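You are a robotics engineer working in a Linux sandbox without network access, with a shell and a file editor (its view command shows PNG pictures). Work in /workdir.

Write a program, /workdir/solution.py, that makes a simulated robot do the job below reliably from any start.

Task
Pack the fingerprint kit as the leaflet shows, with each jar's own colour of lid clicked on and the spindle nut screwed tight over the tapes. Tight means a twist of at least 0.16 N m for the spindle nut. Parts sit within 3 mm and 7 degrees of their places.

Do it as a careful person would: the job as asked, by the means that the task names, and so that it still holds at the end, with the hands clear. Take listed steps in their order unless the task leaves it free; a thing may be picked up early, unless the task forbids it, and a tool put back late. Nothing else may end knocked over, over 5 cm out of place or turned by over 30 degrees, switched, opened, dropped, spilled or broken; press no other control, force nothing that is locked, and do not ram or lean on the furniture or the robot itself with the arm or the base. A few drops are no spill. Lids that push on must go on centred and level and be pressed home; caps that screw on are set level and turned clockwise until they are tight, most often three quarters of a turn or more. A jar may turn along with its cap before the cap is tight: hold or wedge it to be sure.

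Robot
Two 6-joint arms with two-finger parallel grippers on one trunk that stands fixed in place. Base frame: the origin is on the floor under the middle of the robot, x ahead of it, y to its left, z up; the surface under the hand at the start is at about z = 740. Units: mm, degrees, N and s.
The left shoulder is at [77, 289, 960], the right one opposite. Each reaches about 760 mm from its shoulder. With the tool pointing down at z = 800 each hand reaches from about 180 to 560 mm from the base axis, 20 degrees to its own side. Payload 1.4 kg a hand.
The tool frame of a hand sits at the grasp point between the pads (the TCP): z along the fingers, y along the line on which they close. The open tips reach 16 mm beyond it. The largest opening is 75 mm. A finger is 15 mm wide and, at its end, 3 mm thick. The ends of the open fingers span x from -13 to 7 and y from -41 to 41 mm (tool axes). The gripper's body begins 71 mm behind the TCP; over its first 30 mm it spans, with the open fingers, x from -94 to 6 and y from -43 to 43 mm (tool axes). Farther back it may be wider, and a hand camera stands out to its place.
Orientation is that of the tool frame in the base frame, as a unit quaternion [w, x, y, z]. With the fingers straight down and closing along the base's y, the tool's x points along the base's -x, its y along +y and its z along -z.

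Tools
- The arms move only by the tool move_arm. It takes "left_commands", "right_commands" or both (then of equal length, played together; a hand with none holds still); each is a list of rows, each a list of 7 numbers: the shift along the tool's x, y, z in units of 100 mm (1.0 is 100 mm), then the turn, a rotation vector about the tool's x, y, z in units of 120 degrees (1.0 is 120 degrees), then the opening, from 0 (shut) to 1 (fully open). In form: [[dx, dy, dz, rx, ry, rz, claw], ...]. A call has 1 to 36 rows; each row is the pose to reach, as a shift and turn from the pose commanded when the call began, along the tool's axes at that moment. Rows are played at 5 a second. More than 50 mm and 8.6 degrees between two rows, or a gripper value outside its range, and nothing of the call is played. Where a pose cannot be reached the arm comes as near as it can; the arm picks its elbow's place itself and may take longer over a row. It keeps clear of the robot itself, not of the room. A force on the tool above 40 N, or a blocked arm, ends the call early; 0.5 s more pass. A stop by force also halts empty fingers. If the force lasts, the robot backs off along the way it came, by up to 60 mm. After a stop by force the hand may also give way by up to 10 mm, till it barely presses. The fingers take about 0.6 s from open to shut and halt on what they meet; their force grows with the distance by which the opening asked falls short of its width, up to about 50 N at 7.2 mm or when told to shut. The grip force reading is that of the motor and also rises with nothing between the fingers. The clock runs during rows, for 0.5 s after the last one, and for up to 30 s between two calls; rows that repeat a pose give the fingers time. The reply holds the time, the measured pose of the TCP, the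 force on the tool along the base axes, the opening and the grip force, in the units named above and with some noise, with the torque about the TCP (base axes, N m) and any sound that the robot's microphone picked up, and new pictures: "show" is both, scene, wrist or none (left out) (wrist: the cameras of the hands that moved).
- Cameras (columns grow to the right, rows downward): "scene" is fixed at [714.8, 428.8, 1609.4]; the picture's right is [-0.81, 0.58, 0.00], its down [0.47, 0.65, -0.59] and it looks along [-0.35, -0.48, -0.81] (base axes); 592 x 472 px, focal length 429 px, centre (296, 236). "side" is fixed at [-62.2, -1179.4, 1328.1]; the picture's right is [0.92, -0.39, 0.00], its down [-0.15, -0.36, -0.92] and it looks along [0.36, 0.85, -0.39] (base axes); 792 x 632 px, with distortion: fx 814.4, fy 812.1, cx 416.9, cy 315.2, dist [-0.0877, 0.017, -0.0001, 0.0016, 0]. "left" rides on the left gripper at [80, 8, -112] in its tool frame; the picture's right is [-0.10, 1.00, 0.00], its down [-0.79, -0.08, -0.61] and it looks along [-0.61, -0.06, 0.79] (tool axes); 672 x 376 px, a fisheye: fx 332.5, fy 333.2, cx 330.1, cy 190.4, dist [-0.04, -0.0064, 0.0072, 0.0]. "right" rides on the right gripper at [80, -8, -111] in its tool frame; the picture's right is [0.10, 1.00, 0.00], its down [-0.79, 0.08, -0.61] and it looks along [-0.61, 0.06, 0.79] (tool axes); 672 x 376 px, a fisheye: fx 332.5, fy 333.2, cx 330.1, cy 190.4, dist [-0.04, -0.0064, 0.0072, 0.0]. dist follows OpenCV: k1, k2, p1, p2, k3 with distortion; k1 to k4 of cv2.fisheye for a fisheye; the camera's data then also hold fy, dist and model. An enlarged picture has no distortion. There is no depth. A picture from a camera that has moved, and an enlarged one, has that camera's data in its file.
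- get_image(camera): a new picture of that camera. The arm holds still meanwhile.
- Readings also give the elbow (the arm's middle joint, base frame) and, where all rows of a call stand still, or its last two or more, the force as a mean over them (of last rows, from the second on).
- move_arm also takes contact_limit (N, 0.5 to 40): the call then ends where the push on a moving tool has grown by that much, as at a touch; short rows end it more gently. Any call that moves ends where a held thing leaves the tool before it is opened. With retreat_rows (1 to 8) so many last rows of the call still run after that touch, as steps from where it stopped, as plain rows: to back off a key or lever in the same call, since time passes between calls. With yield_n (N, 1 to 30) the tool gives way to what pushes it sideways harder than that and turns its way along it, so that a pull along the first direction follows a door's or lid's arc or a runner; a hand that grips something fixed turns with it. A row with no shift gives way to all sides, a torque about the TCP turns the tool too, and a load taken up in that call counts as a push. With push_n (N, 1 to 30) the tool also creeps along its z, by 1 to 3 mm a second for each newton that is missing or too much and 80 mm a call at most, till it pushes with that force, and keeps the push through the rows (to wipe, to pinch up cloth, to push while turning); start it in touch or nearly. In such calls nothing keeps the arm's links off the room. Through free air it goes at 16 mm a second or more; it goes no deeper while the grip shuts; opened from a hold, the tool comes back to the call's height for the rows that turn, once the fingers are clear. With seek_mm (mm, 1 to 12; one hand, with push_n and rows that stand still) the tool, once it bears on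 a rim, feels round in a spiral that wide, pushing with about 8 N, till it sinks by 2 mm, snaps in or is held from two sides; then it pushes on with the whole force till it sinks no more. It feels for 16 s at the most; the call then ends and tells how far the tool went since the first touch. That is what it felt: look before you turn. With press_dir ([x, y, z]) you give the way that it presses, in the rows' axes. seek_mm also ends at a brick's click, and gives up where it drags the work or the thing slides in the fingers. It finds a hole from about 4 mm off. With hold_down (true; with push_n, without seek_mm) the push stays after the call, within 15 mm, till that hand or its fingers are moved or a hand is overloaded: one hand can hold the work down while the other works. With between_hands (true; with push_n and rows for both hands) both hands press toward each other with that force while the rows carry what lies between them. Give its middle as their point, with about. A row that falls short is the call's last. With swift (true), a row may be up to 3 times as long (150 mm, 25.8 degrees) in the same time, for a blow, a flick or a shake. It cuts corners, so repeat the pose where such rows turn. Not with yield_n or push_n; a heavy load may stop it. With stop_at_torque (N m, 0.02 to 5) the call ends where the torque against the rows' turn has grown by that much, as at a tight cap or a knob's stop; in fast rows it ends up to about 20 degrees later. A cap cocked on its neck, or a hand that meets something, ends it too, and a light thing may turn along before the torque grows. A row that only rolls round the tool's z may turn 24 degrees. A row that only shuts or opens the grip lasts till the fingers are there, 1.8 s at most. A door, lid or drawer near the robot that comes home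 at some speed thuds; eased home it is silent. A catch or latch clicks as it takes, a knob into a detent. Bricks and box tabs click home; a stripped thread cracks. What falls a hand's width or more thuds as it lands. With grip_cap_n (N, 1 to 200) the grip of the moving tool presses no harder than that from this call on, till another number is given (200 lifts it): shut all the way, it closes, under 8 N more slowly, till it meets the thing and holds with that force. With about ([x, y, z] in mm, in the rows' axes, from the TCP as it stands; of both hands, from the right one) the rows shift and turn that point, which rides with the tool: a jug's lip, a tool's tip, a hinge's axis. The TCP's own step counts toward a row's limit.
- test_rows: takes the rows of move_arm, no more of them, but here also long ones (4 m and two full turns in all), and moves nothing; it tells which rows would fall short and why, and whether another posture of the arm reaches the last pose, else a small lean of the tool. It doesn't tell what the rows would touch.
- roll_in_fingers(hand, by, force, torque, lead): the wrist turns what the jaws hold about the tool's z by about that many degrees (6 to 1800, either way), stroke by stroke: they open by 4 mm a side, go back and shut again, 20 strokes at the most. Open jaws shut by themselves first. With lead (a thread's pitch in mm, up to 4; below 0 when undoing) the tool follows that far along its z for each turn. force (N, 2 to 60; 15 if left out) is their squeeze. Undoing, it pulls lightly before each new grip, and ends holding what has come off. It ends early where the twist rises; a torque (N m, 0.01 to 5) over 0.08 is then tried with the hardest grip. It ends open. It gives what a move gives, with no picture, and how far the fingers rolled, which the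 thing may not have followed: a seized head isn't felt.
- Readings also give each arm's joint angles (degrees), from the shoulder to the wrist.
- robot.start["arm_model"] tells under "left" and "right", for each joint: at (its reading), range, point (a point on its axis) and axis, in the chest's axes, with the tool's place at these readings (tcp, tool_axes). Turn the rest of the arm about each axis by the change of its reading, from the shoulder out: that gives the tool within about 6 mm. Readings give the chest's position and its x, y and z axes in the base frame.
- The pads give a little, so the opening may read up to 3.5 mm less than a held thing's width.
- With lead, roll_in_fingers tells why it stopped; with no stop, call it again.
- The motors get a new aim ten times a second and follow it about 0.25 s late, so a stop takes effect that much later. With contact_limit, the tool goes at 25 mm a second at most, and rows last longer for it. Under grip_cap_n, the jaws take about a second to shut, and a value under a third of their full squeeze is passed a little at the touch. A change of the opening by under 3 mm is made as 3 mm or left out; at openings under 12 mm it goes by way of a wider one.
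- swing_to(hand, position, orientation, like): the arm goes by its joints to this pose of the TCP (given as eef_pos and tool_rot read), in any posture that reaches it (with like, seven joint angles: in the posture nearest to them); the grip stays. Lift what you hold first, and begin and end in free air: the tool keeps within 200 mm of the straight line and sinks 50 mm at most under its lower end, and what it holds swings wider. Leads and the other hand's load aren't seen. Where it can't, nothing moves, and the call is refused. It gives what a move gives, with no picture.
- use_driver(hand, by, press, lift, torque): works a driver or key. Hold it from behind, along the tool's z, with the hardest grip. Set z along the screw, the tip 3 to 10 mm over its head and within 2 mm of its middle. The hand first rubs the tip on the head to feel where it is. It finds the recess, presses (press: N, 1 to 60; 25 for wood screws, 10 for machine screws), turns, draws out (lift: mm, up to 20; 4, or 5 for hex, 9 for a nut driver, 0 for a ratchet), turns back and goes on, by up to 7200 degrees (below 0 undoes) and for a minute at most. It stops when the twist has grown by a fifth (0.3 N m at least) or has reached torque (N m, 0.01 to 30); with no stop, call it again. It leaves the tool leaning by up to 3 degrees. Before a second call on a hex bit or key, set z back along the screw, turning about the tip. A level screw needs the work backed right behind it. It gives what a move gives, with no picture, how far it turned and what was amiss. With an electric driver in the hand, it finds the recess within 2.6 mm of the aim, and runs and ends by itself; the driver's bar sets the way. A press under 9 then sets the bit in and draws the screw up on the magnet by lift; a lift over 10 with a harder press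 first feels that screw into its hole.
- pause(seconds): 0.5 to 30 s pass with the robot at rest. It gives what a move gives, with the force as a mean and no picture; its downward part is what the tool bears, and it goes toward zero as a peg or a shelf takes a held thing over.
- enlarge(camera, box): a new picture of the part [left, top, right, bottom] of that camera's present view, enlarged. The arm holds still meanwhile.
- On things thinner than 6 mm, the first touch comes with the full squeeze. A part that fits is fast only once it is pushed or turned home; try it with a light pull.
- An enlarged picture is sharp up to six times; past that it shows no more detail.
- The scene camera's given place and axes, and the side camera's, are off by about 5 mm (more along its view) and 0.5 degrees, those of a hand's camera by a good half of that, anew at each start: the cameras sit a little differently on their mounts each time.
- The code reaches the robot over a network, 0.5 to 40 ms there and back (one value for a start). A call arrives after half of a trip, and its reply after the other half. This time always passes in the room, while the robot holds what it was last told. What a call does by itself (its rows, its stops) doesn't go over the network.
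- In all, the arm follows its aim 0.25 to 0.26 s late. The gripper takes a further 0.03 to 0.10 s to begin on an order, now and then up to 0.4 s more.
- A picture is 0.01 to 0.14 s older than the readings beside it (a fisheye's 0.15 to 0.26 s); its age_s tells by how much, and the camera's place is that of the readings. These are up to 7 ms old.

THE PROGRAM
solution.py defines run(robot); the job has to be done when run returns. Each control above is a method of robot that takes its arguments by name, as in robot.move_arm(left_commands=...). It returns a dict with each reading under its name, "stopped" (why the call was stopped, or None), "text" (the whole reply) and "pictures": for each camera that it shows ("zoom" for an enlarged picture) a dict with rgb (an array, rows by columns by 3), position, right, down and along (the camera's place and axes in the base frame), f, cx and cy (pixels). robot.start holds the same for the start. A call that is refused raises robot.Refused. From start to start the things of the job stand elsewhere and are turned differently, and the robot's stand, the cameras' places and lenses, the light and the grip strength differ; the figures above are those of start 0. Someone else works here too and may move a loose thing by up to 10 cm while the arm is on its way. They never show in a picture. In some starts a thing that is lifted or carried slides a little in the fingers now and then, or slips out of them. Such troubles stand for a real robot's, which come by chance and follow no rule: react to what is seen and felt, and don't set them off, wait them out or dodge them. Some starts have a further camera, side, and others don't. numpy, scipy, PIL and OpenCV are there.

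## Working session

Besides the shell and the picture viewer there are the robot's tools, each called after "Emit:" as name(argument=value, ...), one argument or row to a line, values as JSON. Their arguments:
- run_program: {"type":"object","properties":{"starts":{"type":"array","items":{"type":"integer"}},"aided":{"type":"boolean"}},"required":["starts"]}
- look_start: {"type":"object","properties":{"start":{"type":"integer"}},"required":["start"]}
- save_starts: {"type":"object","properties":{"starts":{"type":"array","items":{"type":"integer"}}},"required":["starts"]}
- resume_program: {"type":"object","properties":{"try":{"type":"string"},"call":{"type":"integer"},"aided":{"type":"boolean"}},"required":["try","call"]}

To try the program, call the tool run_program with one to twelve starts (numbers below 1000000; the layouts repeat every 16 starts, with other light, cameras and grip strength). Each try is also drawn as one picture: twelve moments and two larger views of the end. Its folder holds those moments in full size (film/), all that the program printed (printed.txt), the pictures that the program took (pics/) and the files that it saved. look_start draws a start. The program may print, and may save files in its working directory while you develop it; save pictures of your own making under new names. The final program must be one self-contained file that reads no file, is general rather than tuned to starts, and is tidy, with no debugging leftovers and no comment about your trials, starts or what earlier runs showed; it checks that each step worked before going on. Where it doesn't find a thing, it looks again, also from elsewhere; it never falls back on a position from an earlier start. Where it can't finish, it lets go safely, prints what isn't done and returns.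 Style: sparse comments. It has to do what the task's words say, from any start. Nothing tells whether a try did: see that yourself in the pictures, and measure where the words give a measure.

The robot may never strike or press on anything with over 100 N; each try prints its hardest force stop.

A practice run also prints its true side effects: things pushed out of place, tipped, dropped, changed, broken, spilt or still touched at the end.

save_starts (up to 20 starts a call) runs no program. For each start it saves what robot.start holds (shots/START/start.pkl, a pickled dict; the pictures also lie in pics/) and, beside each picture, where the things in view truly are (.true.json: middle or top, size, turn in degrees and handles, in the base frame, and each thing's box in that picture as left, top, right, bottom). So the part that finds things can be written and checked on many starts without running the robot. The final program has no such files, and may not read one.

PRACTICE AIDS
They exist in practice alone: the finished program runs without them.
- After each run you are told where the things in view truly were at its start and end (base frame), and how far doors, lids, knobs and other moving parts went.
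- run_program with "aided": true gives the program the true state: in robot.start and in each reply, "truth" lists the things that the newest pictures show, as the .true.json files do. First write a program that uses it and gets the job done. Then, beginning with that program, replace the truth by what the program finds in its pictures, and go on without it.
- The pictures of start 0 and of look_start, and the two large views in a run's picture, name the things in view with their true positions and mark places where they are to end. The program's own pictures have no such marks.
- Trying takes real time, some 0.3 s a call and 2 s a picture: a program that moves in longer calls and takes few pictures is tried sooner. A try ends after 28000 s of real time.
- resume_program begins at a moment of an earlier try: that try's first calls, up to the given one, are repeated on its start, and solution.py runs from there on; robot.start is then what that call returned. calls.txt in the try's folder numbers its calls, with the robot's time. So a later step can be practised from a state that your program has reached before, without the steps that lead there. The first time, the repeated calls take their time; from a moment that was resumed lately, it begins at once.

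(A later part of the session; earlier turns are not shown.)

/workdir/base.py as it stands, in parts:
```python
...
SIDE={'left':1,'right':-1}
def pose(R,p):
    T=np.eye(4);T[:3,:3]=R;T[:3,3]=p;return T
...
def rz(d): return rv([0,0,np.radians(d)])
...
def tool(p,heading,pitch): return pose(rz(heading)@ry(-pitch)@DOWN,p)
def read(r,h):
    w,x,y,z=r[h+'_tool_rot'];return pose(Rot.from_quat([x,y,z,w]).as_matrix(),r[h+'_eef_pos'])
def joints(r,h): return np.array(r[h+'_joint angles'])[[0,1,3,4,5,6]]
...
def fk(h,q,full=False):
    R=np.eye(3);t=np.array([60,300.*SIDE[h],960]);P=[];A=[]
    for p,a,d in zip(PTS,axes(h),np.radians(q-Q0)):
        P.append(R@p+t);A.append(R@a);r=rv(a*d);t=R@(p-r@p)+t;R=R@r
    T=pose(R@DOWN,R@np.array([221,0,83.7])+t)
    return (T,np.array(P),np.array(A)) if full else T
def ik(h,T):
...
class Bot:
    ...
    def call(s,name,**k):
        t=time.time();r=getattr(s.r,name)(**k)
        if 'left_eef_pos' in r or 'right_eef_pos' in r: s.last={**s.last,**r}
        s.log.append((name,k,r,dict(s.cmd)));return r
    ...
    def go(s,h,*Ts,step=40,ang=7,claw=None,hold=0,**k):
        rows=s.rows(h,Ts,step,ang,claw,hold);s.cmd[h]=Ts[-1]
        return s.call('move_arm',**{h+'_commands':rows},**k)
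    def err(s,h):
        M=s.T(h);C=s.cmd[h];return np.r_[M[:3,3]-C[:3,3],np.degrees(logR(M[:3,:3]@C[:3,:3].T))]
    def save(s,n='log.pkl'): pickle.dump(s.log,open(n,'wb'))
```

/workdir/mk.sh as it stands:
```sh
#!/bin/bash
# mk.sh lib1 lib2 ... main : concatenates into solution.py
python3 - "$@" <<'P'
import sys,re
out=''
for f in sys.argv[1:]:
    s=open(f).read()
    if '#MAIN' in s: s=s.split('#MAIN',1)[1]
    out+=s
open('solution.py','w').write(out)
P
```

View /workdir/v/a.png

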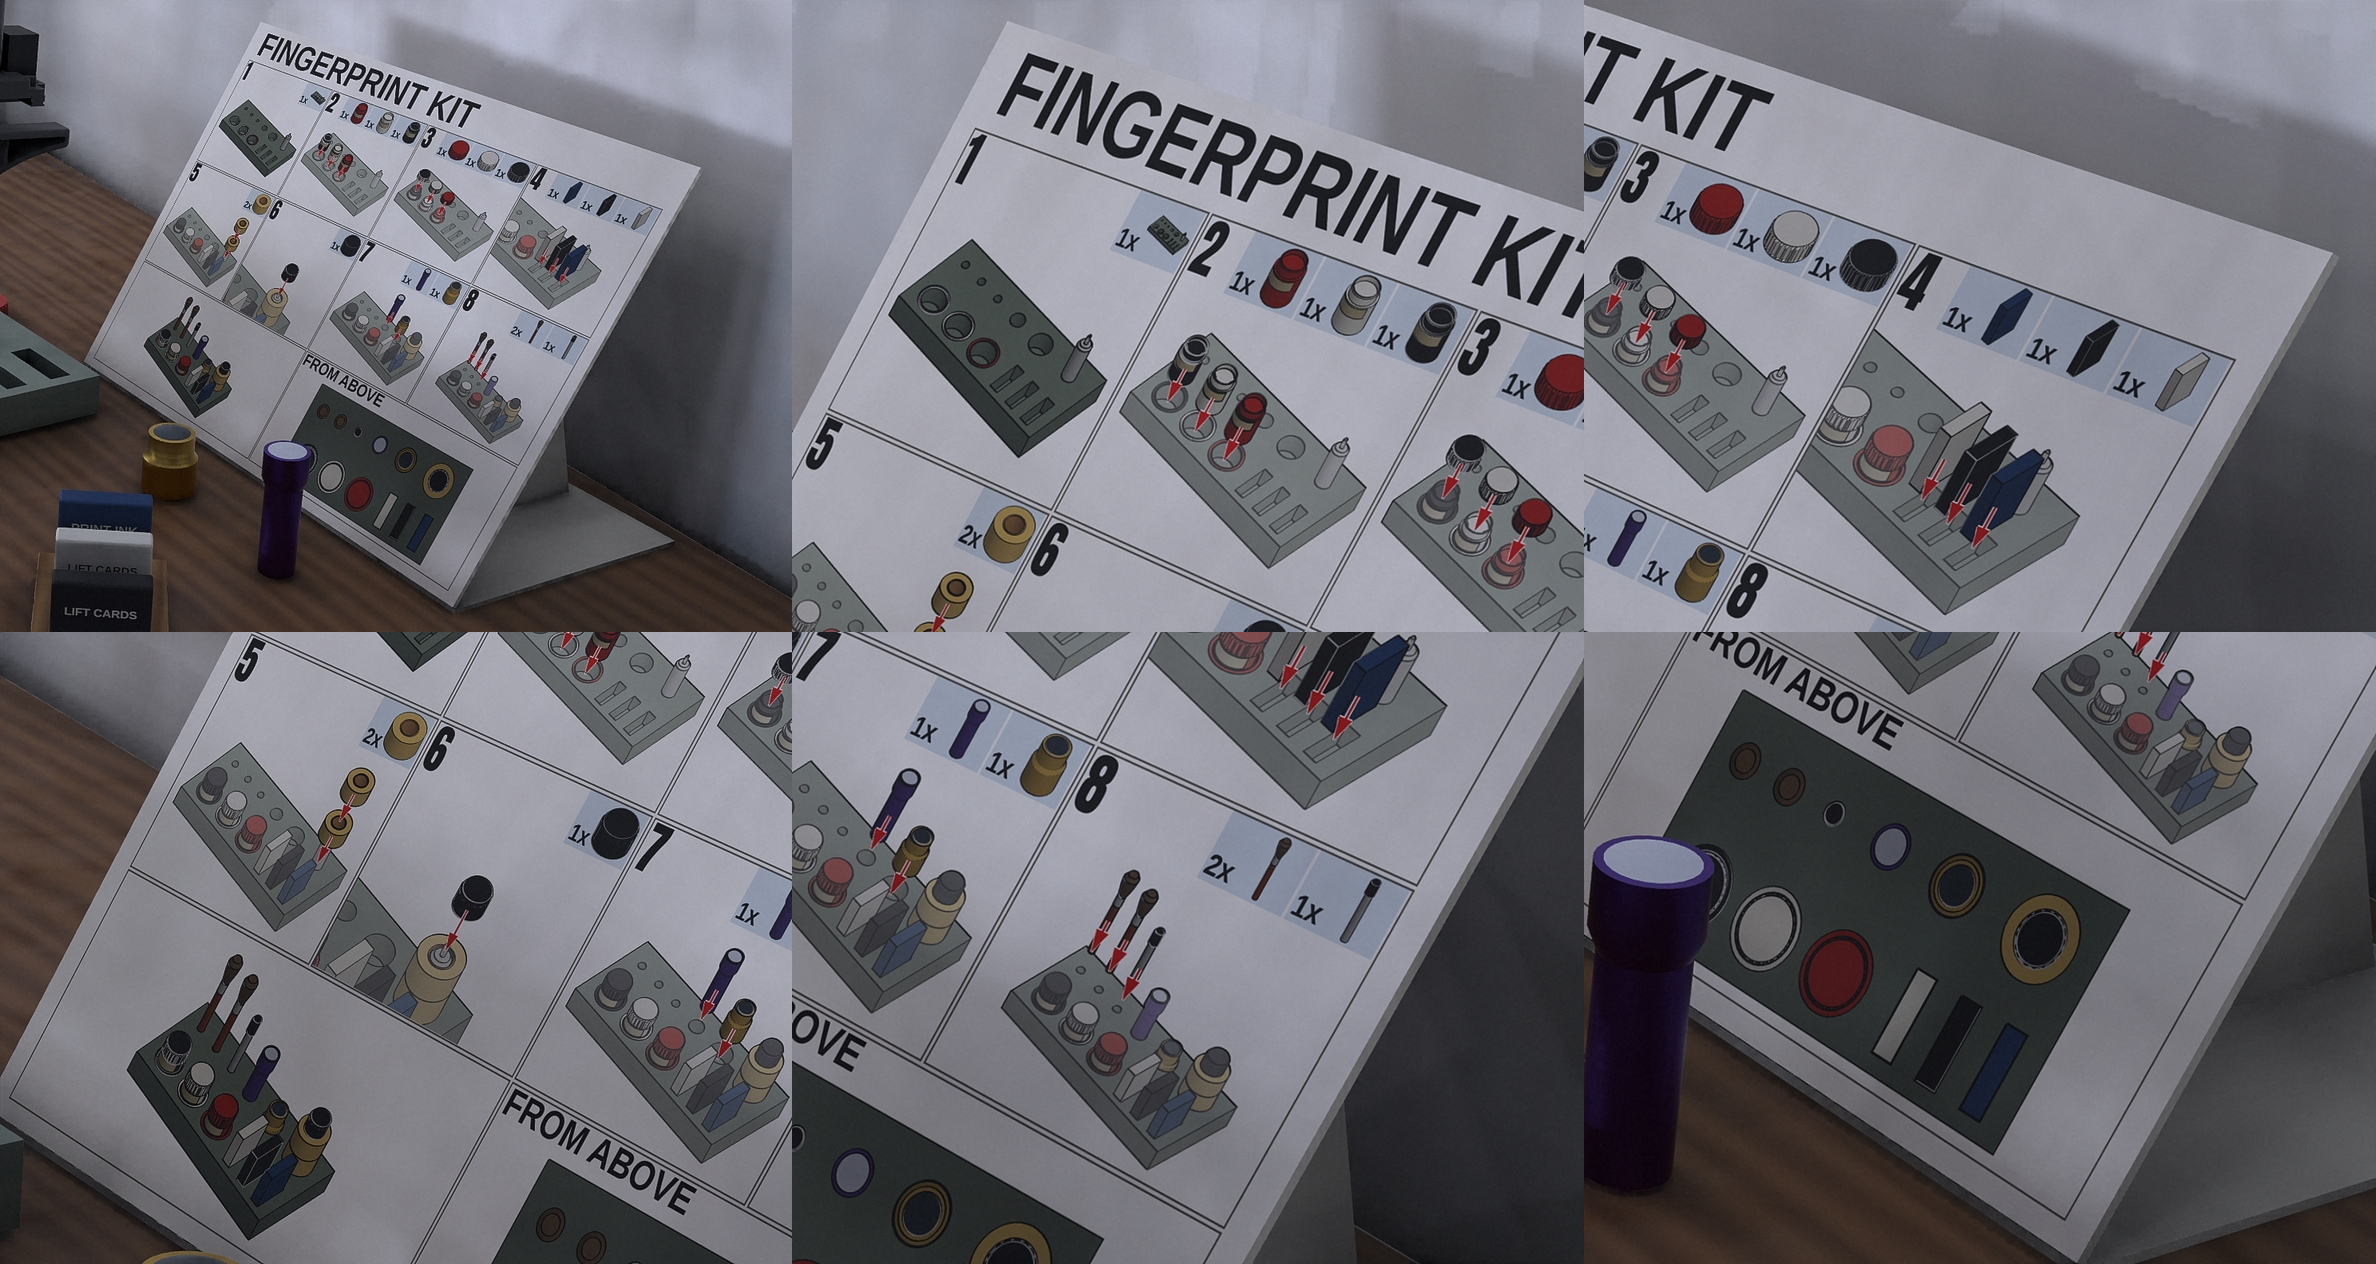

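View /workdir/v/b.png

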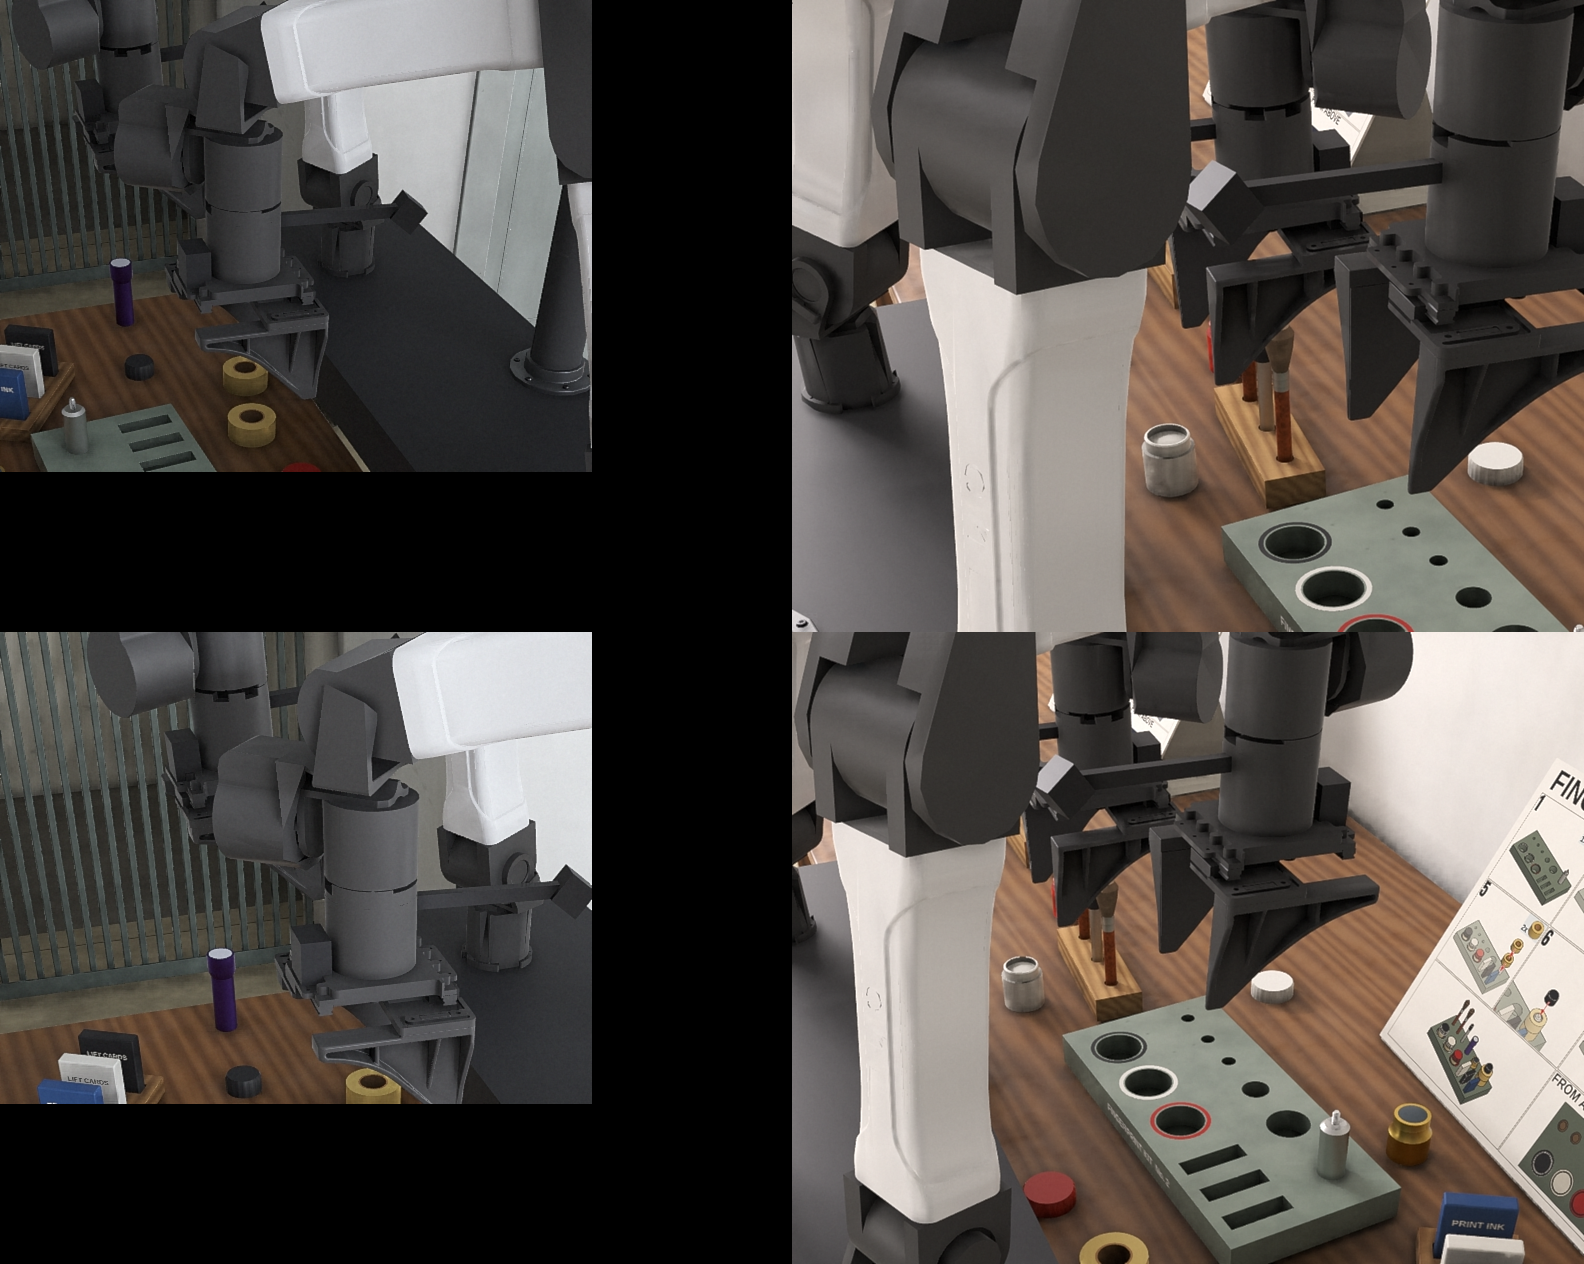

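```bash
cd /workdir && cat > exp.py <<'E'
from cam import *
#MAIN
def quat(T): x,y,z,w=Rot.from_matrix(T[:3,:3]).as_quat();return [float(v) for v in (w,x,y,z)]
def run(robot):
    b=Bot(robot);h='right';rng=np.random.default_rng(1)
    def swing(h,T):
        t=b.last['clock'];r=b.call('swing_to',hand=h,position=[float(v) for v in T[:3,3]],orientation=quat(T));b.cmd[h]=T
        print('swing',round(r['clock']-t,2),b.err(h),joints(r,h)-ik(h,T));return r
    b.go('left',tool([230,500,1000],50,0))
    T=tool([400,-215,880],10,15);r=swing(h,T);print(r['text'])
    db=np.array([.1,.5,.5,1.3,.35,.4]);qc=ik(h,T)
    for i in range(70):
        q=joints(b.last,h);d=rng.choice([-1,1],6)*rng.choice([0.03,.1,.3,1],6)
        qc=q+d+db*np.sign(d)
        b.go(h,fk(h,qc),hold=i%3)
        if i%10==0: b.call('pause',seconds=1);b.call('pause',seconds=3)
    T=tool([380,-215,790],0,0);b.go(h,T,claw=0,hold=3)
    for lim in (3,6,12):
        r=b.go(h,tool([380,-215,735],0,0),step=5,contact_limit=lim);print(r['text'])
        r=b.call('pause',seconds=1);print(b.T(h)[:3,3],r[h+'_force'])
        b.cmd[h]=b.T(h);b.go(h,b.cmd[h]@pose(np.eye(3),[0,0,-30]),hold=2);print('after',b.err(h),b.last[h+'_force'])
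        swing(h,T)
    b.go(h,tool([380,-215,735],0,0),step=5,contact_limit=4)
    for n in (5,15,28):
        r=b.go(h,b.cmd[h],hold=12,push_n=n);print(r['text'])
    b.cmd[h]=b.T(h);b.go(h,b.cmd[h]@pose(np.eye(3),[0,0,-40]),hold=2);print('after',b.err(h),b.last[h+'_force'])
    swing(h,T)
    b.save()
E
./mk.sh base.py cam.py exp.py
```

```text
(no output)
```

Emit:
run_program(
  starts=[0],
)

```text
start 0: the program ran to its end; ended at 136 s after 105 calls; force stops 0; side effects: none; picture: runs/008_start0/film.png
truly, at the start (base frame, mm): kit caddy middle [383.0, -36.0, 788.0], turned 5.0 degrees; powder jar middle [244.0, 143.0, 763.0], turned -52.0 degrees; powder jar middle [378.0, 354.0, 763.0], turned -165.0 degrees; powder jar middle [554.0, 276.0, 763.0], turned 99.0 degrees; powder brush middle [454.0, 245.0, 813.0], turned -94.0 degrees; powder brush middle [447.0, 141.0, 813.0], turned -94.0 degrees; magnetic wand middle [451.0, 193.0, 797.0], turned -94.0 degrees; card pack middle [407.0, -379.0, 781.0], turned -120.0 degrees; card pack middle [383.0, -421.0, 781.0], turned -120.0 degrees; ink box middle [431.0, -337.0, 781.0], turned -120.0 degrees; ultraviolet torch middle [553.0, -347.0, 783.0], turned 137.0 degrees; brass loupe middle [547.0, -223.0, 762.0], turned -136.0 degrees; lifting tape roll middle [271.0, -316.0, 752.0], turned 0.0 degrees; lifting tape roll middle [232.0, -424.0, 752.0], turned -110.0 degrees; jar lid middle [370.0, 265.0, 747.0], turned 87.0 degrees; jar lid middle [360.0, 162.0, 747.0], turned -32.0 degrees
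truly, at the end (base frame, mm): kit caddy middle [383.0, -36.0, 788.0], turned 5.0 degrees; powder jar middle [244.0, 143.0, 763.0], turned -52.0 degrees; powder jar middle [378.0, 354.0, 763.0], turned -165.0 degrees; powder jar middle [554.0, 276.0, 763.0], turned 99.0 degrees; powder brush middle [454.0, 245.0, 813.0], turned -94.0 degrees; powder brush middle [447.0, 141.0, 813.0], turned -94.0 degrees; magnetic wand middle [451.0, 193.0, 797.0], turned -94.0 degrees; card pack middle [407.0, -379.0, 781.0], turned -120.0 degrees; card pack middle [383.0, -421.0, 781.0], turned -120.0 degrees; ink box middle [431.0, -337.0, 781.0], turned -120.0 degrees; ultraviolet torch middle [553.0, -347.0, 783.0], turned 137.0 degrees; brass loupe middle [547.0, -223.0, 762.0], turned -136.0 degrees; lifting tape roll middle [271.0, -316.0, 752.0], turned 0.0 degrees; lifting tape roll middle [232.0, -424.0, 752.0], turned -110.0 degrees; jar lid middle [370.0, 265.0, 747.0], turned 87.0 degrees; jar lid middle [360.0, 162.0, 747.0], turned -32.0 degrees

left_gripper_force: 0.0
left_joint angles: [-50.0, 7.4, 0.0, 92.8, 79.6, 90.0, 0.5]
left_elbow: [95.2, 342.1, 1221.9]
right_eef_pos: [378.4, -214.5, 754.0]
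right_tool_rot: [-0.004, -0.001, 1.0, 0.003]
right_force: [2.0, 1.6, 8.1]
right_mean force: [1.34, 0.38, 7.6]
right_ft_torque: [-0.05, 0.06, 0.03]
right_gripper_width: 0.0
right_gripper_force: 39.0
right_joint angles: [13.1, 39.4, 0.0, 106.8, 34.2, 89.5, 13.0]
right_elbow: [242.9, -258.0, 1164.0]
right joints allow a turn about the tool's z of: [110.0, -130.0]
chest position: [-0.1, -0.0, 960.1]
chest axes: [[1.0, 0.0, 0.0001], [0.0, 1.0, -0.0001], [-0.0001, 0.0001, 1.0]]
clock: 131.2
left_eef_pos: [229.0, 501.3, 997.1]
left_tool_rot: [0.002, -0.427, 0.904, 0.001]
left_force: [-0.5, 0.2, 0.3]
left_mean force: [-0.03, -0.04, -0.02]
left_ft_torque: [-0.03, -0.01, 0.0]
left_gripper_width: 75.1
left_gripper_force: 0.0
left_joint angles: [-50.0, 7.4, 0.0, 92.8, 79.6, 90.0, 0.5]
left_elbow: [95.2, 342.1, 1221.9]
right_eef_pos: [378.3, -215.0, 752.9]
right_tool_rot: [-0.005, 0.0, 1.0, 0.003]
right_force: [0.9, 0.4, 17.3]
right_mean force: [0.48, 0.58, 16.36]
right_ft_torque: [-0.07, -0.02, 0.04]
right_gripper_width: 0.0
right_gripper_force: 38.7
right_joint angles: [13.0, 39.7, 0.0, 106.6, 34.2, 89.5, 13.0]
right_elbow: [244.1, -258.2, 1163.1]
right joints allow a turn about the tool's z of: [110.0, -130.0]
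chest position: [-0.2, -0.0, 960.1]
chest axes: [[1.0, 0.0, 0.0002], [0.0, 1.0, -0.0001], [-0.0002, 0.0001, 1.0]]
clock: 134.3
left_eef_pos: [229.0, 501.3, 997.1]
left_tool_rot: [0.002, -0.427, 0.904, 0.001]
left_force: [-0.1, 0.5, -0.2]
left_mean force: [-0.13, -0.08, 0.0]
left_ft_torque: [-0.02, 0.0, 0.02]
left_gripper_width: 75.1
left_gripper_force: 0.0
left_joint angles: [-50.0, 7.4, 0.0, 92.8, 79.6, 90.0, 0.5]
left_elbow: [95.2, 342.1, 1221.9]
right_eef_pos: [375.6, -215.4, 750.6]
right_tool_rot: [-0.014, 0.0, 1.0, 0.002]
right_force: [1.7, 0.3, 28.3]
right_mean force: [1.45, 0.23, 27.43]
right_ft_torque: [-0.08, -0.03, -0.01]
right_gripper_width: 0.0
right_gripper_force: 38.7
right_joint angles: [13.0, 40.3, 0.0, 106.3, 34.8, 89.5, 13.0]
right_elbow: [246.0, -257.0, 1161.1]
right joints allow a turn about the tool's z of: [110.0, -130.0]
chest position: [-0.3, 0.1, 960.1]
chest axes: [[1.0, 0.0, 0.0003], [0.0, 1.0, -0.0002], [-0.0003, 0.0002, 1.0]]
after [  1.68   1.46 -16.18   0.23  -1.38   0.11] [0.4, -0.5, -2.0]
swing 0.8 [ 1.2   1.1  -3.2   0.57 -0.11  0.11] [-0.14  0.49 -0.04 -0.75 -0.6  -0.14]
```

```bash
cd /workdir && grep -v -E '^(left_|chest|right joints|right_elbow|right_gripper|right_tool)' runs/008_start0/printed.txt | head -70; cat > an7.py <<'E'
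from base import *
L=pickle.load(open('runs/008_start0/log.pkl','rb'));h='right'
db=np.array([.1,.5,.5,1.3,.35,.4])
rows=[];prev=None
for n,k,r,c in L[2:87]:
    q=joints(r,h);qi=ik(h,read(r,h));qc=ik(h,c[h]);T,P,A=fk(h,qi,True)
    tau=np.cross(A,(T[:3,3]-P)/1000)@r[h+'_force']+A@r[h+'_ft_torque']
    if prev is not None:
        rows.append((qc-prev,qi-prev,qc-qi,tau))
        if len(rows)<30: print(n[:4],qc-prev,qi-prev,qc-qi)
    prev=qi
R=np.array(rows)
for j in range(6):
    print(j,np.polyfit(R[:,2,j],R[:,3,j],1)*57.3, 'moved:',[ (round(float(np.median(R[m,2,j])),2),round(float(np.std(R[m,2,j])),2)) for m in (R[:,1,j]>.15,R[:,1,j]<-.15)])
E
python3 an7.py
```

```text
swing 0.9 [-11.7   -0.9    1.2   -0.01   2.68  -1.17] [-0.04 -0.31 -0.16  3.03 -0.45  1.29]
clock: 3.7
right_eef_pos: [388.3, -215.9, 881.2]
right_force: [-0.2, -0.5, 1.5]
right_ft_torque: [0.05, 0.07, 0.03]
right_joint angles: [14.0, 16.2, 0.0, 107.9, 43.5, 90.6, 5.2]
clock: 107.4
right_eef_pos: [377.7, -213.9, 755.1]
right_force: [-4.1, 0.1, 2.2]
right_ft_torque: [0.01, -0.01, 0.05]
right_joint angles: [13.2, 39.0, 0.0, 107.1, 34.0, 89.5, 13.0]
stopped in row 10 (right hand): the force on the tool changed by as much as was asked; the commanded pose now lies on the row's line, as far along as the tool got
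[ 378.  -214.1  755. ] [1.3, 0.1, 1.9]
after [ 1.18 -0.16 -2.1   0.   -0.23 -0.12] [-0.2, 1.6, -3.7]
swing 0.7 [ 0.4   1.2  -2.5   0.46 -0.11  0.11] [-0.04  0.19  0.26 -0.65 -0.5  -0.14]
clock: 113.2
right_eef_pos: [378.0, -214.4, 754.9]
right_force: [-2.3, 0.1, 1.6]
right_ft_torque: [-0.04, -0.03, -0.01]
right_joint angles: [13.1, 39.2, 0.0, 106.8, 34.4, 89.5, 13.0]
stopped in row 10 (right hand): the force on the tool changed by as much as was asked; the commanded pose now lies on the row's line, as far along as the tool got
[ 378.2 -214.1  754.8] [-3.3, -0.7, 0.9]
after [ 0.36 -0.72 -1.8   0.11 -0.34 -0.12] [1.8, 1.0, -2.7]
swing 0.7 [-0.1   1.   -2.5   0.46  0.11  0.23] [ 0.06  0.39  0.16 -0.45 -0.5  -0.14]
clock: 119.1
right_eef_pos: [379.7, -214.2, 754.8]
right_force: [5.7, 0.9, 3.6]
right_ft_torque: [-0.02, 0.09, 0.01]
right_joint angles: [13.1, 39.4, 0.0, 106.4, 34.4, 89.5, 13.0]
stopped in row 10 (right hand): the force on the tool changed by as much as was asked; the commanded pose now lies on the row's line, as far along as the tool got
[ 379.8 -214.9  755. ] [2.6, 1.3, 1.5]
after [-0.54  1.18 -3.6   0.12 -0.23  0.11] [0.5, 0.3, -2.3]
swing 0.8 [-0.4   0.7  -2.9   0.46  0.11  0.11] [-0.04  0.29  0.26 -0.55 -0.5  -0.14]
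clock: 128.1
right_eef_pos: [378.4, -214.5, 754.0]
right_force: [2.0, 1.6, 8.1]
right_mean force: [1.34, 0.38, 7.6]
right_ft_torque: [-0.05, 0.06, 0.03]
right_joint angles: [13.1, 39.4, 0.0, 106.8, 34.2, 89.5, 13.0]
clock: 131.2
right_eef_pos: [378.3, -215.0, 752.9]
right_force: [0.9, 0.4, 17.3]
right_mean force: [0.48, 0.58, 16.36]
right_ft_torque: [-0.07, -0.02, 0.04]
right_joint angles: [13.0, 39.7, 0.0, 106.6, 34.2, 89.5, 13.0]
clock: 134.3
right_eef_pos: [375.6, -215.4, 750.6]
right_force: [1.7, 0.3, 28.3]
right_mean force: [1.45, 0.23, 27.43]
right_ft_torque: [-0.08, -0.03, -0.01]
right_joint angles: [13.0, 40.3, 0.0, 106.3, 34.8, 89.5, 13.0]
after [  1.68   1.46 -16.18   0.23  -1.38   0.11] [0.4, -0.5, -2.0]
swing 0.8 [ 1.2   1.1  -3.2   0.57 -0.11  0.11] [-0.14  0.49 -0.04 -0.75 -0.6  -0.14]
move [-1.14  1.43  0.5   1.45 -1.45 -0.49] [-1.11  1.06  0.51  0.19 -0.8  -0.55] [-0.03  0.37 -0.01  1.26 -0.64  0.05]
paus [-0.03  0.37 -0.01  1.26 -0.64  0.05] [-0.03  0.07  0.06  0.56 -0.11 -0.01] [-0.    0.3  -0.07  0.7  -0.54  0.07]
paus [-0.    0.3  -0.07  0.7  -0.54  0.07] [-0.    0.07 -0.05  0.09 -0.02  0.  ] [ 0.    0.23 -0.02  0.61 -0.52  0.07]
move [-0.13  0.56 -1.55 -2.29  1.38  0.77] [-0.04  0.53 -1.57 -1.6   1.02  0.29] [-0.09  0.02  0.02 -0.68  0.36  0.47]
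move [ 0.07 -0.61 -1.48  1.35 -0.54 -0.53] [ 0.03 -0.65 -1.05  0.73 -0.22 -0.19] [ 0.05  0.04 -0.43  0.61 -0.32 -0.34]
move [ 0.15 -0.56  0.67 -1.42 -0.35  1.46] [ 0.22 -0.56  1.18 -1.34  0.02  0.9 ] [-0.08  0.   -0.51 -0.08 -0.37  0.56]
move [ 1.09  0.6  -0.81  1.35 -0.44  1.36] [ 1.07  0.25 -0.41  0.61  0.04  0.84] [ 0.02  0.35 -0.4   0.74 -0.47  0.52]
move [-0.18  1.65 -0.7  -1.49 -1.37  1.42] [-0.14  1.37 -0.56 -1.02 -1.03  1.02] [-0.03  0.28 -0.14 -0.46 -0.35  0.4 ]
move [-0.13 -0.55  0.66  1.54  1.45 -1.3 ] [-0.03 -0.15  0.35  1.03  0.86 -0.69] [-0.11 -0.41  0.31  0.51  0.59 -0.6 ]
move [-0.41  0.82  0.81 -1.59 -1.31  1.5 ] [-0.33  0.67  0.64 -0.77 -0.84  1.04] [-0.08  0.15  0.18 -0.82 -0.46  0.46]
move [-1.18 -1.55  1.58  1.21 -0.66  1.36] [-1.19 -1.23  1.29  1.08 -0.23  1.02] [ 0.01 -0.32  0.29  0.13 -0.43  0.34]
move [-0.39 -1.52 -1.41 -2.4  -0.43  0.54] [-0.26 -1.15 -1.32 -1.64 -0.05  0.22] [-0.13 -0.36 -0.09 -0.75 -0.38  0.32]
move [ 0.17 -0.86  0.61 -2.35  1.32  0.42] [ 0.19 -0.32  0.29 -1.72  0.71 -0.03] [-0.01 -0.54  0.32 -0.63  0.62  0.45]
paus [-0.01 -0.54  0.32 -0.63  0.62  0.45] [ 0.01 -0.03  0.05 -0.11  0.13 -0.01] [-0.02 -0.51  0.27 -0.53  0.48  0.46]
paus [-0.02 -0.51  0.27 -0.53  0.48  0.46] [-0.01 -0.04  0.06 -0.01 -0.   -0.01] [-0.01 -0.47  0.21 -0.51  0.48  0.47]
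move [-1.11 -1.47  1.51  1.32  0.41  0.47] [-0.97 -1.23  1.27  1.17  0.11  0.06] [-0.14 -0.24  0.25  0.15  0.3   0.41]
move [-1.14  0.49  0.65 -1.68  0.47  1.41] [-1.03  0.21  0.61 -1.02  0.14  0.92] [-0.12  0.29  0.04 -0.66  0.33  0.49]
move [ 0.18  0.49 -0.76  2.24 -1.37  0.42] [ 0.12  0.21 -0.63  1.78 -0.9   0.24] [ 0.06  0.28 -0.13  0.46 -0.47  0.18]
move [ 0.16  0.58 -0.56 -1.34  1.33  0.45] [ 0.16  0.65 -1.16 -0.48  1.03  0.03] [-0.   -0.07  0.59 -0.86  0.3   0.42]
move [-0.4   0.53  0.82 -1.36  0.6  -0.58] [-0.24  0.34  0.5  -0.57  0.13 -0.14] [-0.16  0.19  0.33 -0.79  0.47 -0.44]
move [ 0.07 -0.84 -0.77  1.61  0.4  -0.54] [ 0.15 -0.95 -0.61  1.35  0.18  0.01] [-0.08  0.11 -0.17  0.26  0.22 -0.54]
move [ 0.19  0.71 -1.57  1.66 -1.41  0.39] [ 0.15  0.26 -1.42  1.46 -0.84  0.15] [ 0.04  0.45 -0.14  0.19 -0.57  0.23]
move [ 0.14  0.58 -1.54 -1.41 -1.37 -1.4 ] [ 0.11  0.3  -1.57 -0.36 -0.63 -0.84] [ 0.02  0.27  0.03 -1.05 -0.74 -0.56]
move [-0.11  0.54  0.63 -1.65 -0.64 -0.46] [-0.12  0.13  0.4  -0.93 -0.34 -0.3 ] [ 0.01  0.41  0.22 -0.72 -0.3  -0.16]
move [-0.36  0.71 -0.68  1.48  0.6   0.54] [-0.32  0.45 -0.72  1.35  0.13  0.11] [-0.03  0.26  0.04  0.13  0.47  0.42]
paus [-0.03  0.26  0.04  0.13  0.47  0.42] [ 0.01  0.13 -0.07  0.07  0.1  -0.  ] [-0.05  0.12  0.11  0.06  0.38  0.42]
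paus [-0.05  0.12  0.11  0.06  0.38  0.42] [-0.05 -0.08  0.09 -0.15 -0.11 -0.03] [0.   0.2  0.02 0.21 0.48 0.46]
move [-0.13 -0.6  -0.88 -1.29 -1.32 -0.74] [-0.14 -0.17 -1.19 -0.27 -0.72 -0.25] [ 0.01 -0.43  0.31 -1.02 -0.6  -0.49]
move [-0.36  1.57  0.81  1.58 -0.4   1.31] [-0.06  1.27  0.48  1.36 -0.17  0.96] [-0.29  0.29  0.34  0.22 -0.23  0.35]
0 [-18.51   0.42] moved: [(0.02, 0.08), (-0.01, 0.12)]
1 [-12.9    2.29] moved: [(0.28, 0.13), (-0.2, 0.17)]
2 [-72.35  -4.48] moved: [(0.13, 0.21), (-0.17, 0.3)]
3 [ 5.17 -4.39] moved: [(0.47, 0.27), (-0.66, 0.24)]
4 [-4.58  0.11] moved: [(0.47, 0.15), (-0.43, 0.15)]
5 [-5.4   0.08] moved: [(0.4, 0.13), (-0.45, 0.23)]
```

```bash
cd /workdir
cat > lay.py <<'E'
from base import *
import json,glob
def things(s):
    D={}
    for f in glob.glob(f'shots/{s}/pics/*.true.json')+glob.glob(f'shots/{s+16}/pics/*.true.json'):
        for t in json.load(open(f))['things']: D[t['name'],tuple(t['centre'])]=t
    return list(D.values())
HOLES=dict(jk=(-125,-40),jw=(-60,-40),jr=(5,-40),cw=(66,-40),ck=(104,-40),cb=(142,-40),sp=(125,42),to=(-5,42),lo=(53,42),b0=(-140,42),b1=(-98,42),wa=(-56,42))
def minp(h,p,z):
    az=np.degrees(np.arctan2(p[1]-300*SIDE[h],p[0]-60))
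    for pi in range(0,70,5):
        q=ik(h,tool([p[0],p[1],z],az,pi))
        if q is not None and q[2]>36: return pi
    return 99
if __name__=='__main__':
  for s in range(16):
    T=things(s);c=[t for t in T if t['name']=='kit caddy'][0];W=pose(rz(c['yaw']),[*c['centre'][:2],770])
    print(s,c['centre'][:2],c['yaw'],' '.join('%s:%d/%d'%(k,*[minp(h,(W@[*v,0,1]),{'sp':840,'b0':830,'b1':830,'wa':830,'to':820}.get(k,790)) for h in SIDE]) for k,v in HOLES.items()))
    print('     ',' '.join('%s:%d/%d'%(t['name'].split()[-1][:3],*[minp(h,t['centre'],max(760,t['centre'][2]+20)) for h in SIDE]) for t in sorted(T,key=lambda t:t['name'].split()[-1]) if t is not c))
E
python3 lay.py; python3 -c "
import pickle
s=pickle.load(open('shots/0/start.pkl','rb'));p=s['pictures']['left'];print({k:v for k,v in p.items() if k!='rgb'});print(s.keys())"
```

```text
0 [383.0, -36.0] 5.0 jk:0/0 jw:0/0 jr:10/0 cw:15/0 ck:25/5 cb:30/15 sp:15/20 to:0/0 lo:0/5 b0:0/0 b1:0/0 wa:0/0
      box:99/0 bru:0/50 bru:0/30 jar:0/5 jar:0/99 jar:5/99 lid:0/40 lid:0/20 lou:65/5 pac:99/0 pac:99/0 rol:45/0 rol:99/0 tor:99/5 wan:0/40
1 [486.0, 30.0] -174.0 jk:30/50 jw:15/35 jr:0/20 cw:0/10 ck:0/5 cb:0/0 sp:0/0 to:15/15 lo:5/0 b0:45/45 b1:35/35 wa:25/25
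      box:99/25 bru:10/99 bru:5/99 cad:10/20 jar:0/99 jar:0/45 jar:0/30 jar:0/45 lid:40/99 lid:0/65 lid:40/99 lou:35/0 lou:35/0 pac:99/25 pac:99/25 rol:99/0 rol:25/0 rol:25/0 tor:99/0 tor:99/0 wan:5/99
2 [481.0, -86.0] -87.0 jk:0/10 jw:10/0 jr:20/0 cw:30/0 ck:35/0 cb:45/0 sp:55/5 to:30/10 lo:40/5 b0:15/30 b1:20/25 wa:25/20
      box:99/5 bru:15/99 bru:10/50 jar:0/0 jar:0/20 jar:0/0 lid:35/50 lid:0/30 lou:40/0 pac:99/10 pac:99/15 rol:99/30 rol:99/0 tor:99/20 wan:10/60
3 [361.0, -88.0] -88.0 jk:0/0 jw:0/0 jr:0/0 cw:15/0 ck:20/0 cb:30/0 sp:40/0 to:10/0 lo:20/0 b0:0/5 b1:0/0 wa:5/0
      box:50/0 bru:0/55 bru:0/35 jar:0/10 jar:0/0 jar:0/40 lid:5/45 lid:0/99 lou:0/0 pac:65/0 pac:99/0 rol:99/0 rol:99/0 tor:99/0 wan:0/40
4 [445.0, -44.0] 98.0 jk:40/0 jw:30/5 jr:15/10 cw:5/15 ck:0/20 cb:0/25 sp:0/10 to:10/0 lo:0/0 b0:35/0 b1:25/0 wa:20/0
      box:60/0 bru:0/99 bru:0/40 jar:0/0 jar:0/40 jar:0/99 lid:0/0 lid:25/99 lou:99/0 pac:99/0 pac:99/0 rol:25/0 rol:99/0 tor:99/0 wan:0/55
5 [553.0, 1.0] 90.0 jk:50/20 jw:40/30 jr:35/35 cw:25/45 ck:25/50 cb:20/55 sp:5/40 to:20/20 lo:10/25 b0:40/5 b1:35/10 wa:25/15
      box:99/0 bru:0/99 bru:0/50 jar:0/50 jar:0/99 jar:40/99 lid:20/99 lid:0/30 lou:99/0 pac:99/0 pac:99/5 rol:0/0 rol:45/0 tor:99/20 wan:0/65
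6 [379.0, -19.0] -86.0 jk:0/5 jw:0/0 jr:0/0 cw:5/0 ck:10/0 cb:20/0 sp:30/0 to:5/0 lo:10/0 b0:0/20 b1:0/15 wa:0/10
      box:60/0 bru:0/60 bru:0/35 jar:0/5 jar:0/35 jar:0/99 lid:0/35 lid:5/50 lou:35/10 pac:65/0 pac:99/0 rol:5/0 rol:25/0 tor:99/0 wan:0/45
7 [375.0, -84.0] 97.0 jk:35/0 jw:25/0 jr:10/0 cw:0/0 ck:0/0 cb:0/5 sp:0/0 to:5/0 lo:0/0 b0:35/0 b1:25/0 wa:15/0
      box:99/0 bru:0/50 bru:0/30 jar:25/99 jar:25/35 jar:0/15 lid:0/5 lid:0/65 lou:99/0 pac:99/0 pac:99/0 rol:65/0 rol:45/0 tor:99/30 wan:0/40
8 [321.0, -46.0] 112.0 jk:25/0 jw:10/0 jr:0/0 cw:0/0 ck:0/0 cb:0/0 sp:0/0 to:0/0 lo:0/0 b0:25/0 b1:15/0 wa:5/0
      box:99/0 bru:0/65 bru:0/35 bru:0/65 jar:0/99 jar:5/99 jar:0/20 lid:15/60 lid:0/40 lou:40/0 pac:99/0 pac:99/0 pac:99/0 rol:30/15 rol:65/0 tor:99/0 wan:0/50
9 [356.0, -18.0] -90.0 jk:0/5 jw:0/0 jr:0/0 cw:0/0 ck:5/0 cb:15/0 sp:25/0 to:0/0 lo:10/0 b0:0/20 b1:0/10 wa:0/5
      box:99/5 bru:10/99 bru:15/99 jar:25/45 jar:30/99 jar:0/99 lid:0/30 lid:0/35 lou:99/30 pac:99/5 pac:99/10 rol:99/0 rol:50/10 tor:55/0 wan:10/99
10 [421.0, 106.0] -173.0 jk:10/50 jw:0/35 jr:0/25 cw:0/15 ck:0/10 cb:0/5 sp:0/0 to:0/15 lo:0/0 b0:20/40 b1:15/30 wa:5/25
      box:40/5 bru:0/99 bru:0/60 jar:0/35 jar:0/65 jar:0/60 lid:0/99 lid:5/99 lou:35/0 pac:45/0 pac:55/0 rol:10/0 rol:50/0 tor:10/0 wan:0/99
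11 [374.0, 42.0] 92.0 jk:15/0 jw:0/0 jr:0/5 cw:0/15 ck:0/25 cb:0/30 sp:0/20 to:0/0 lo:0/0 b0:5/0 b1:0/0 wa:0/0
      box:55/0 bru:0/99 bru:0/55 jar:0/0 jar:5/65 jar:0/99 lid:0/50 lid:0/99 lou:99/0 pac:99/0 pac:99/0 rol:30/0 rol:55/0 tor:99/5 wan:0/99
12 [500.0, -111.0] -90.0 jk:5/10 jw:15/0 jr:25/0 cw:35/0 ck:45/0 cb:55/0 sp:65/5 to:40/15 lo:50/10 b0:20/30 b1:25/25 wa:35/20
      box:99/0 bru:20/99 bru:30/65 jar:40/50 jar:0/50 jar:0/40 lid:0/30 lid:0/30 lou:99/0 pac:99/0 pac:99/0 rol:65/0 rol:35/0 tor:99/0 wan:25/99
13 [529.0, 61.0] -98.0 jk:0/45 jw:0/35 jr:5/20 cw:10/10 ck:15/5 cb:20/0 sp:35/20 to:25/40 lo:30/30 b0:20/65 b1:20/55 wa:20/50
      box:55/5 bru:10/99 bru:10/99 jar:0/60 jar:0/35 jar:0/99 lid:55/99 lid:0/99 lou:30/0 pac:99/5 pac:99/5 rol:5/0 rol:50/0 tor:99/0 wan:10/99
14 [407.0, -65.0] -86.0 jk:0/0 jw:0/0 jr:5/0 cw:15/0 ck:25/0 cb:30/0 sp:40/0 to:15/0 lo:25/0 b0:0/20 b1:0/10 wa:10/5
      box:99/0 bru:0/60 bru:0/40 jar:15/60 jar:0/0 jar:0/20 lid:0/99 lid:30/99 lou:50/10 pac:99/0 pac:99/0 rol:35/0 rol:99/0 tor:99/20 wan:0/50
15 [385.0, -62.0] -90.0 jk:0/0 jw:0/0 jr:0/0 cw:10/0 ck:20/0 cb:25/0 sp:35/0 to:10/0 lo:20/0 b0:0/15 b1:0/10 wa:5/0
      box:99/0 bru:0/55 bru:0/35 jar:0/30 jar:0/0 jar:40/60 lid:20/35 lid:0/30 lou:45/0 pac:99/0 pac:99/0 rol:55/0 rol:25/0 tor:55/0 wan:0/45
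{'position': array([ 237.5,  110.9, 1084.7]), 'right': array([ 0.108 ,  0.9941, -0.0105]), 'down': array([ 0.7845, -0.0787,  0.615 ]), 'along': array([ 0.6106, -0.0747, -0.7884]), 'f': 332.5, 'cx': 330.1, 'cy': 190.4, 'fy': 333.2, 'dist': array([-0.04  , -0.0064,  0.0072,  0.    ]), 'model': 'fisheye', 'age_s': 0.22}
dict_keys(['stopped', 'text', 'clock', 'left_eef_pos', 'left_tool_rot', 'left_force', 'left_ft_torque', 'left_gripper_width', 'left_gripper_force', 'left_joint angles', 'left_elbow', 'right_eef_pos', 'right_tool_rot', 'right_force', 'right_ft_torque', 'right_gripper_width', 'right_gripper_force', 'right_joint angles', 'right_elbow', 'chest position', 'chest axes', 'pictures', 'arm_model'])
```

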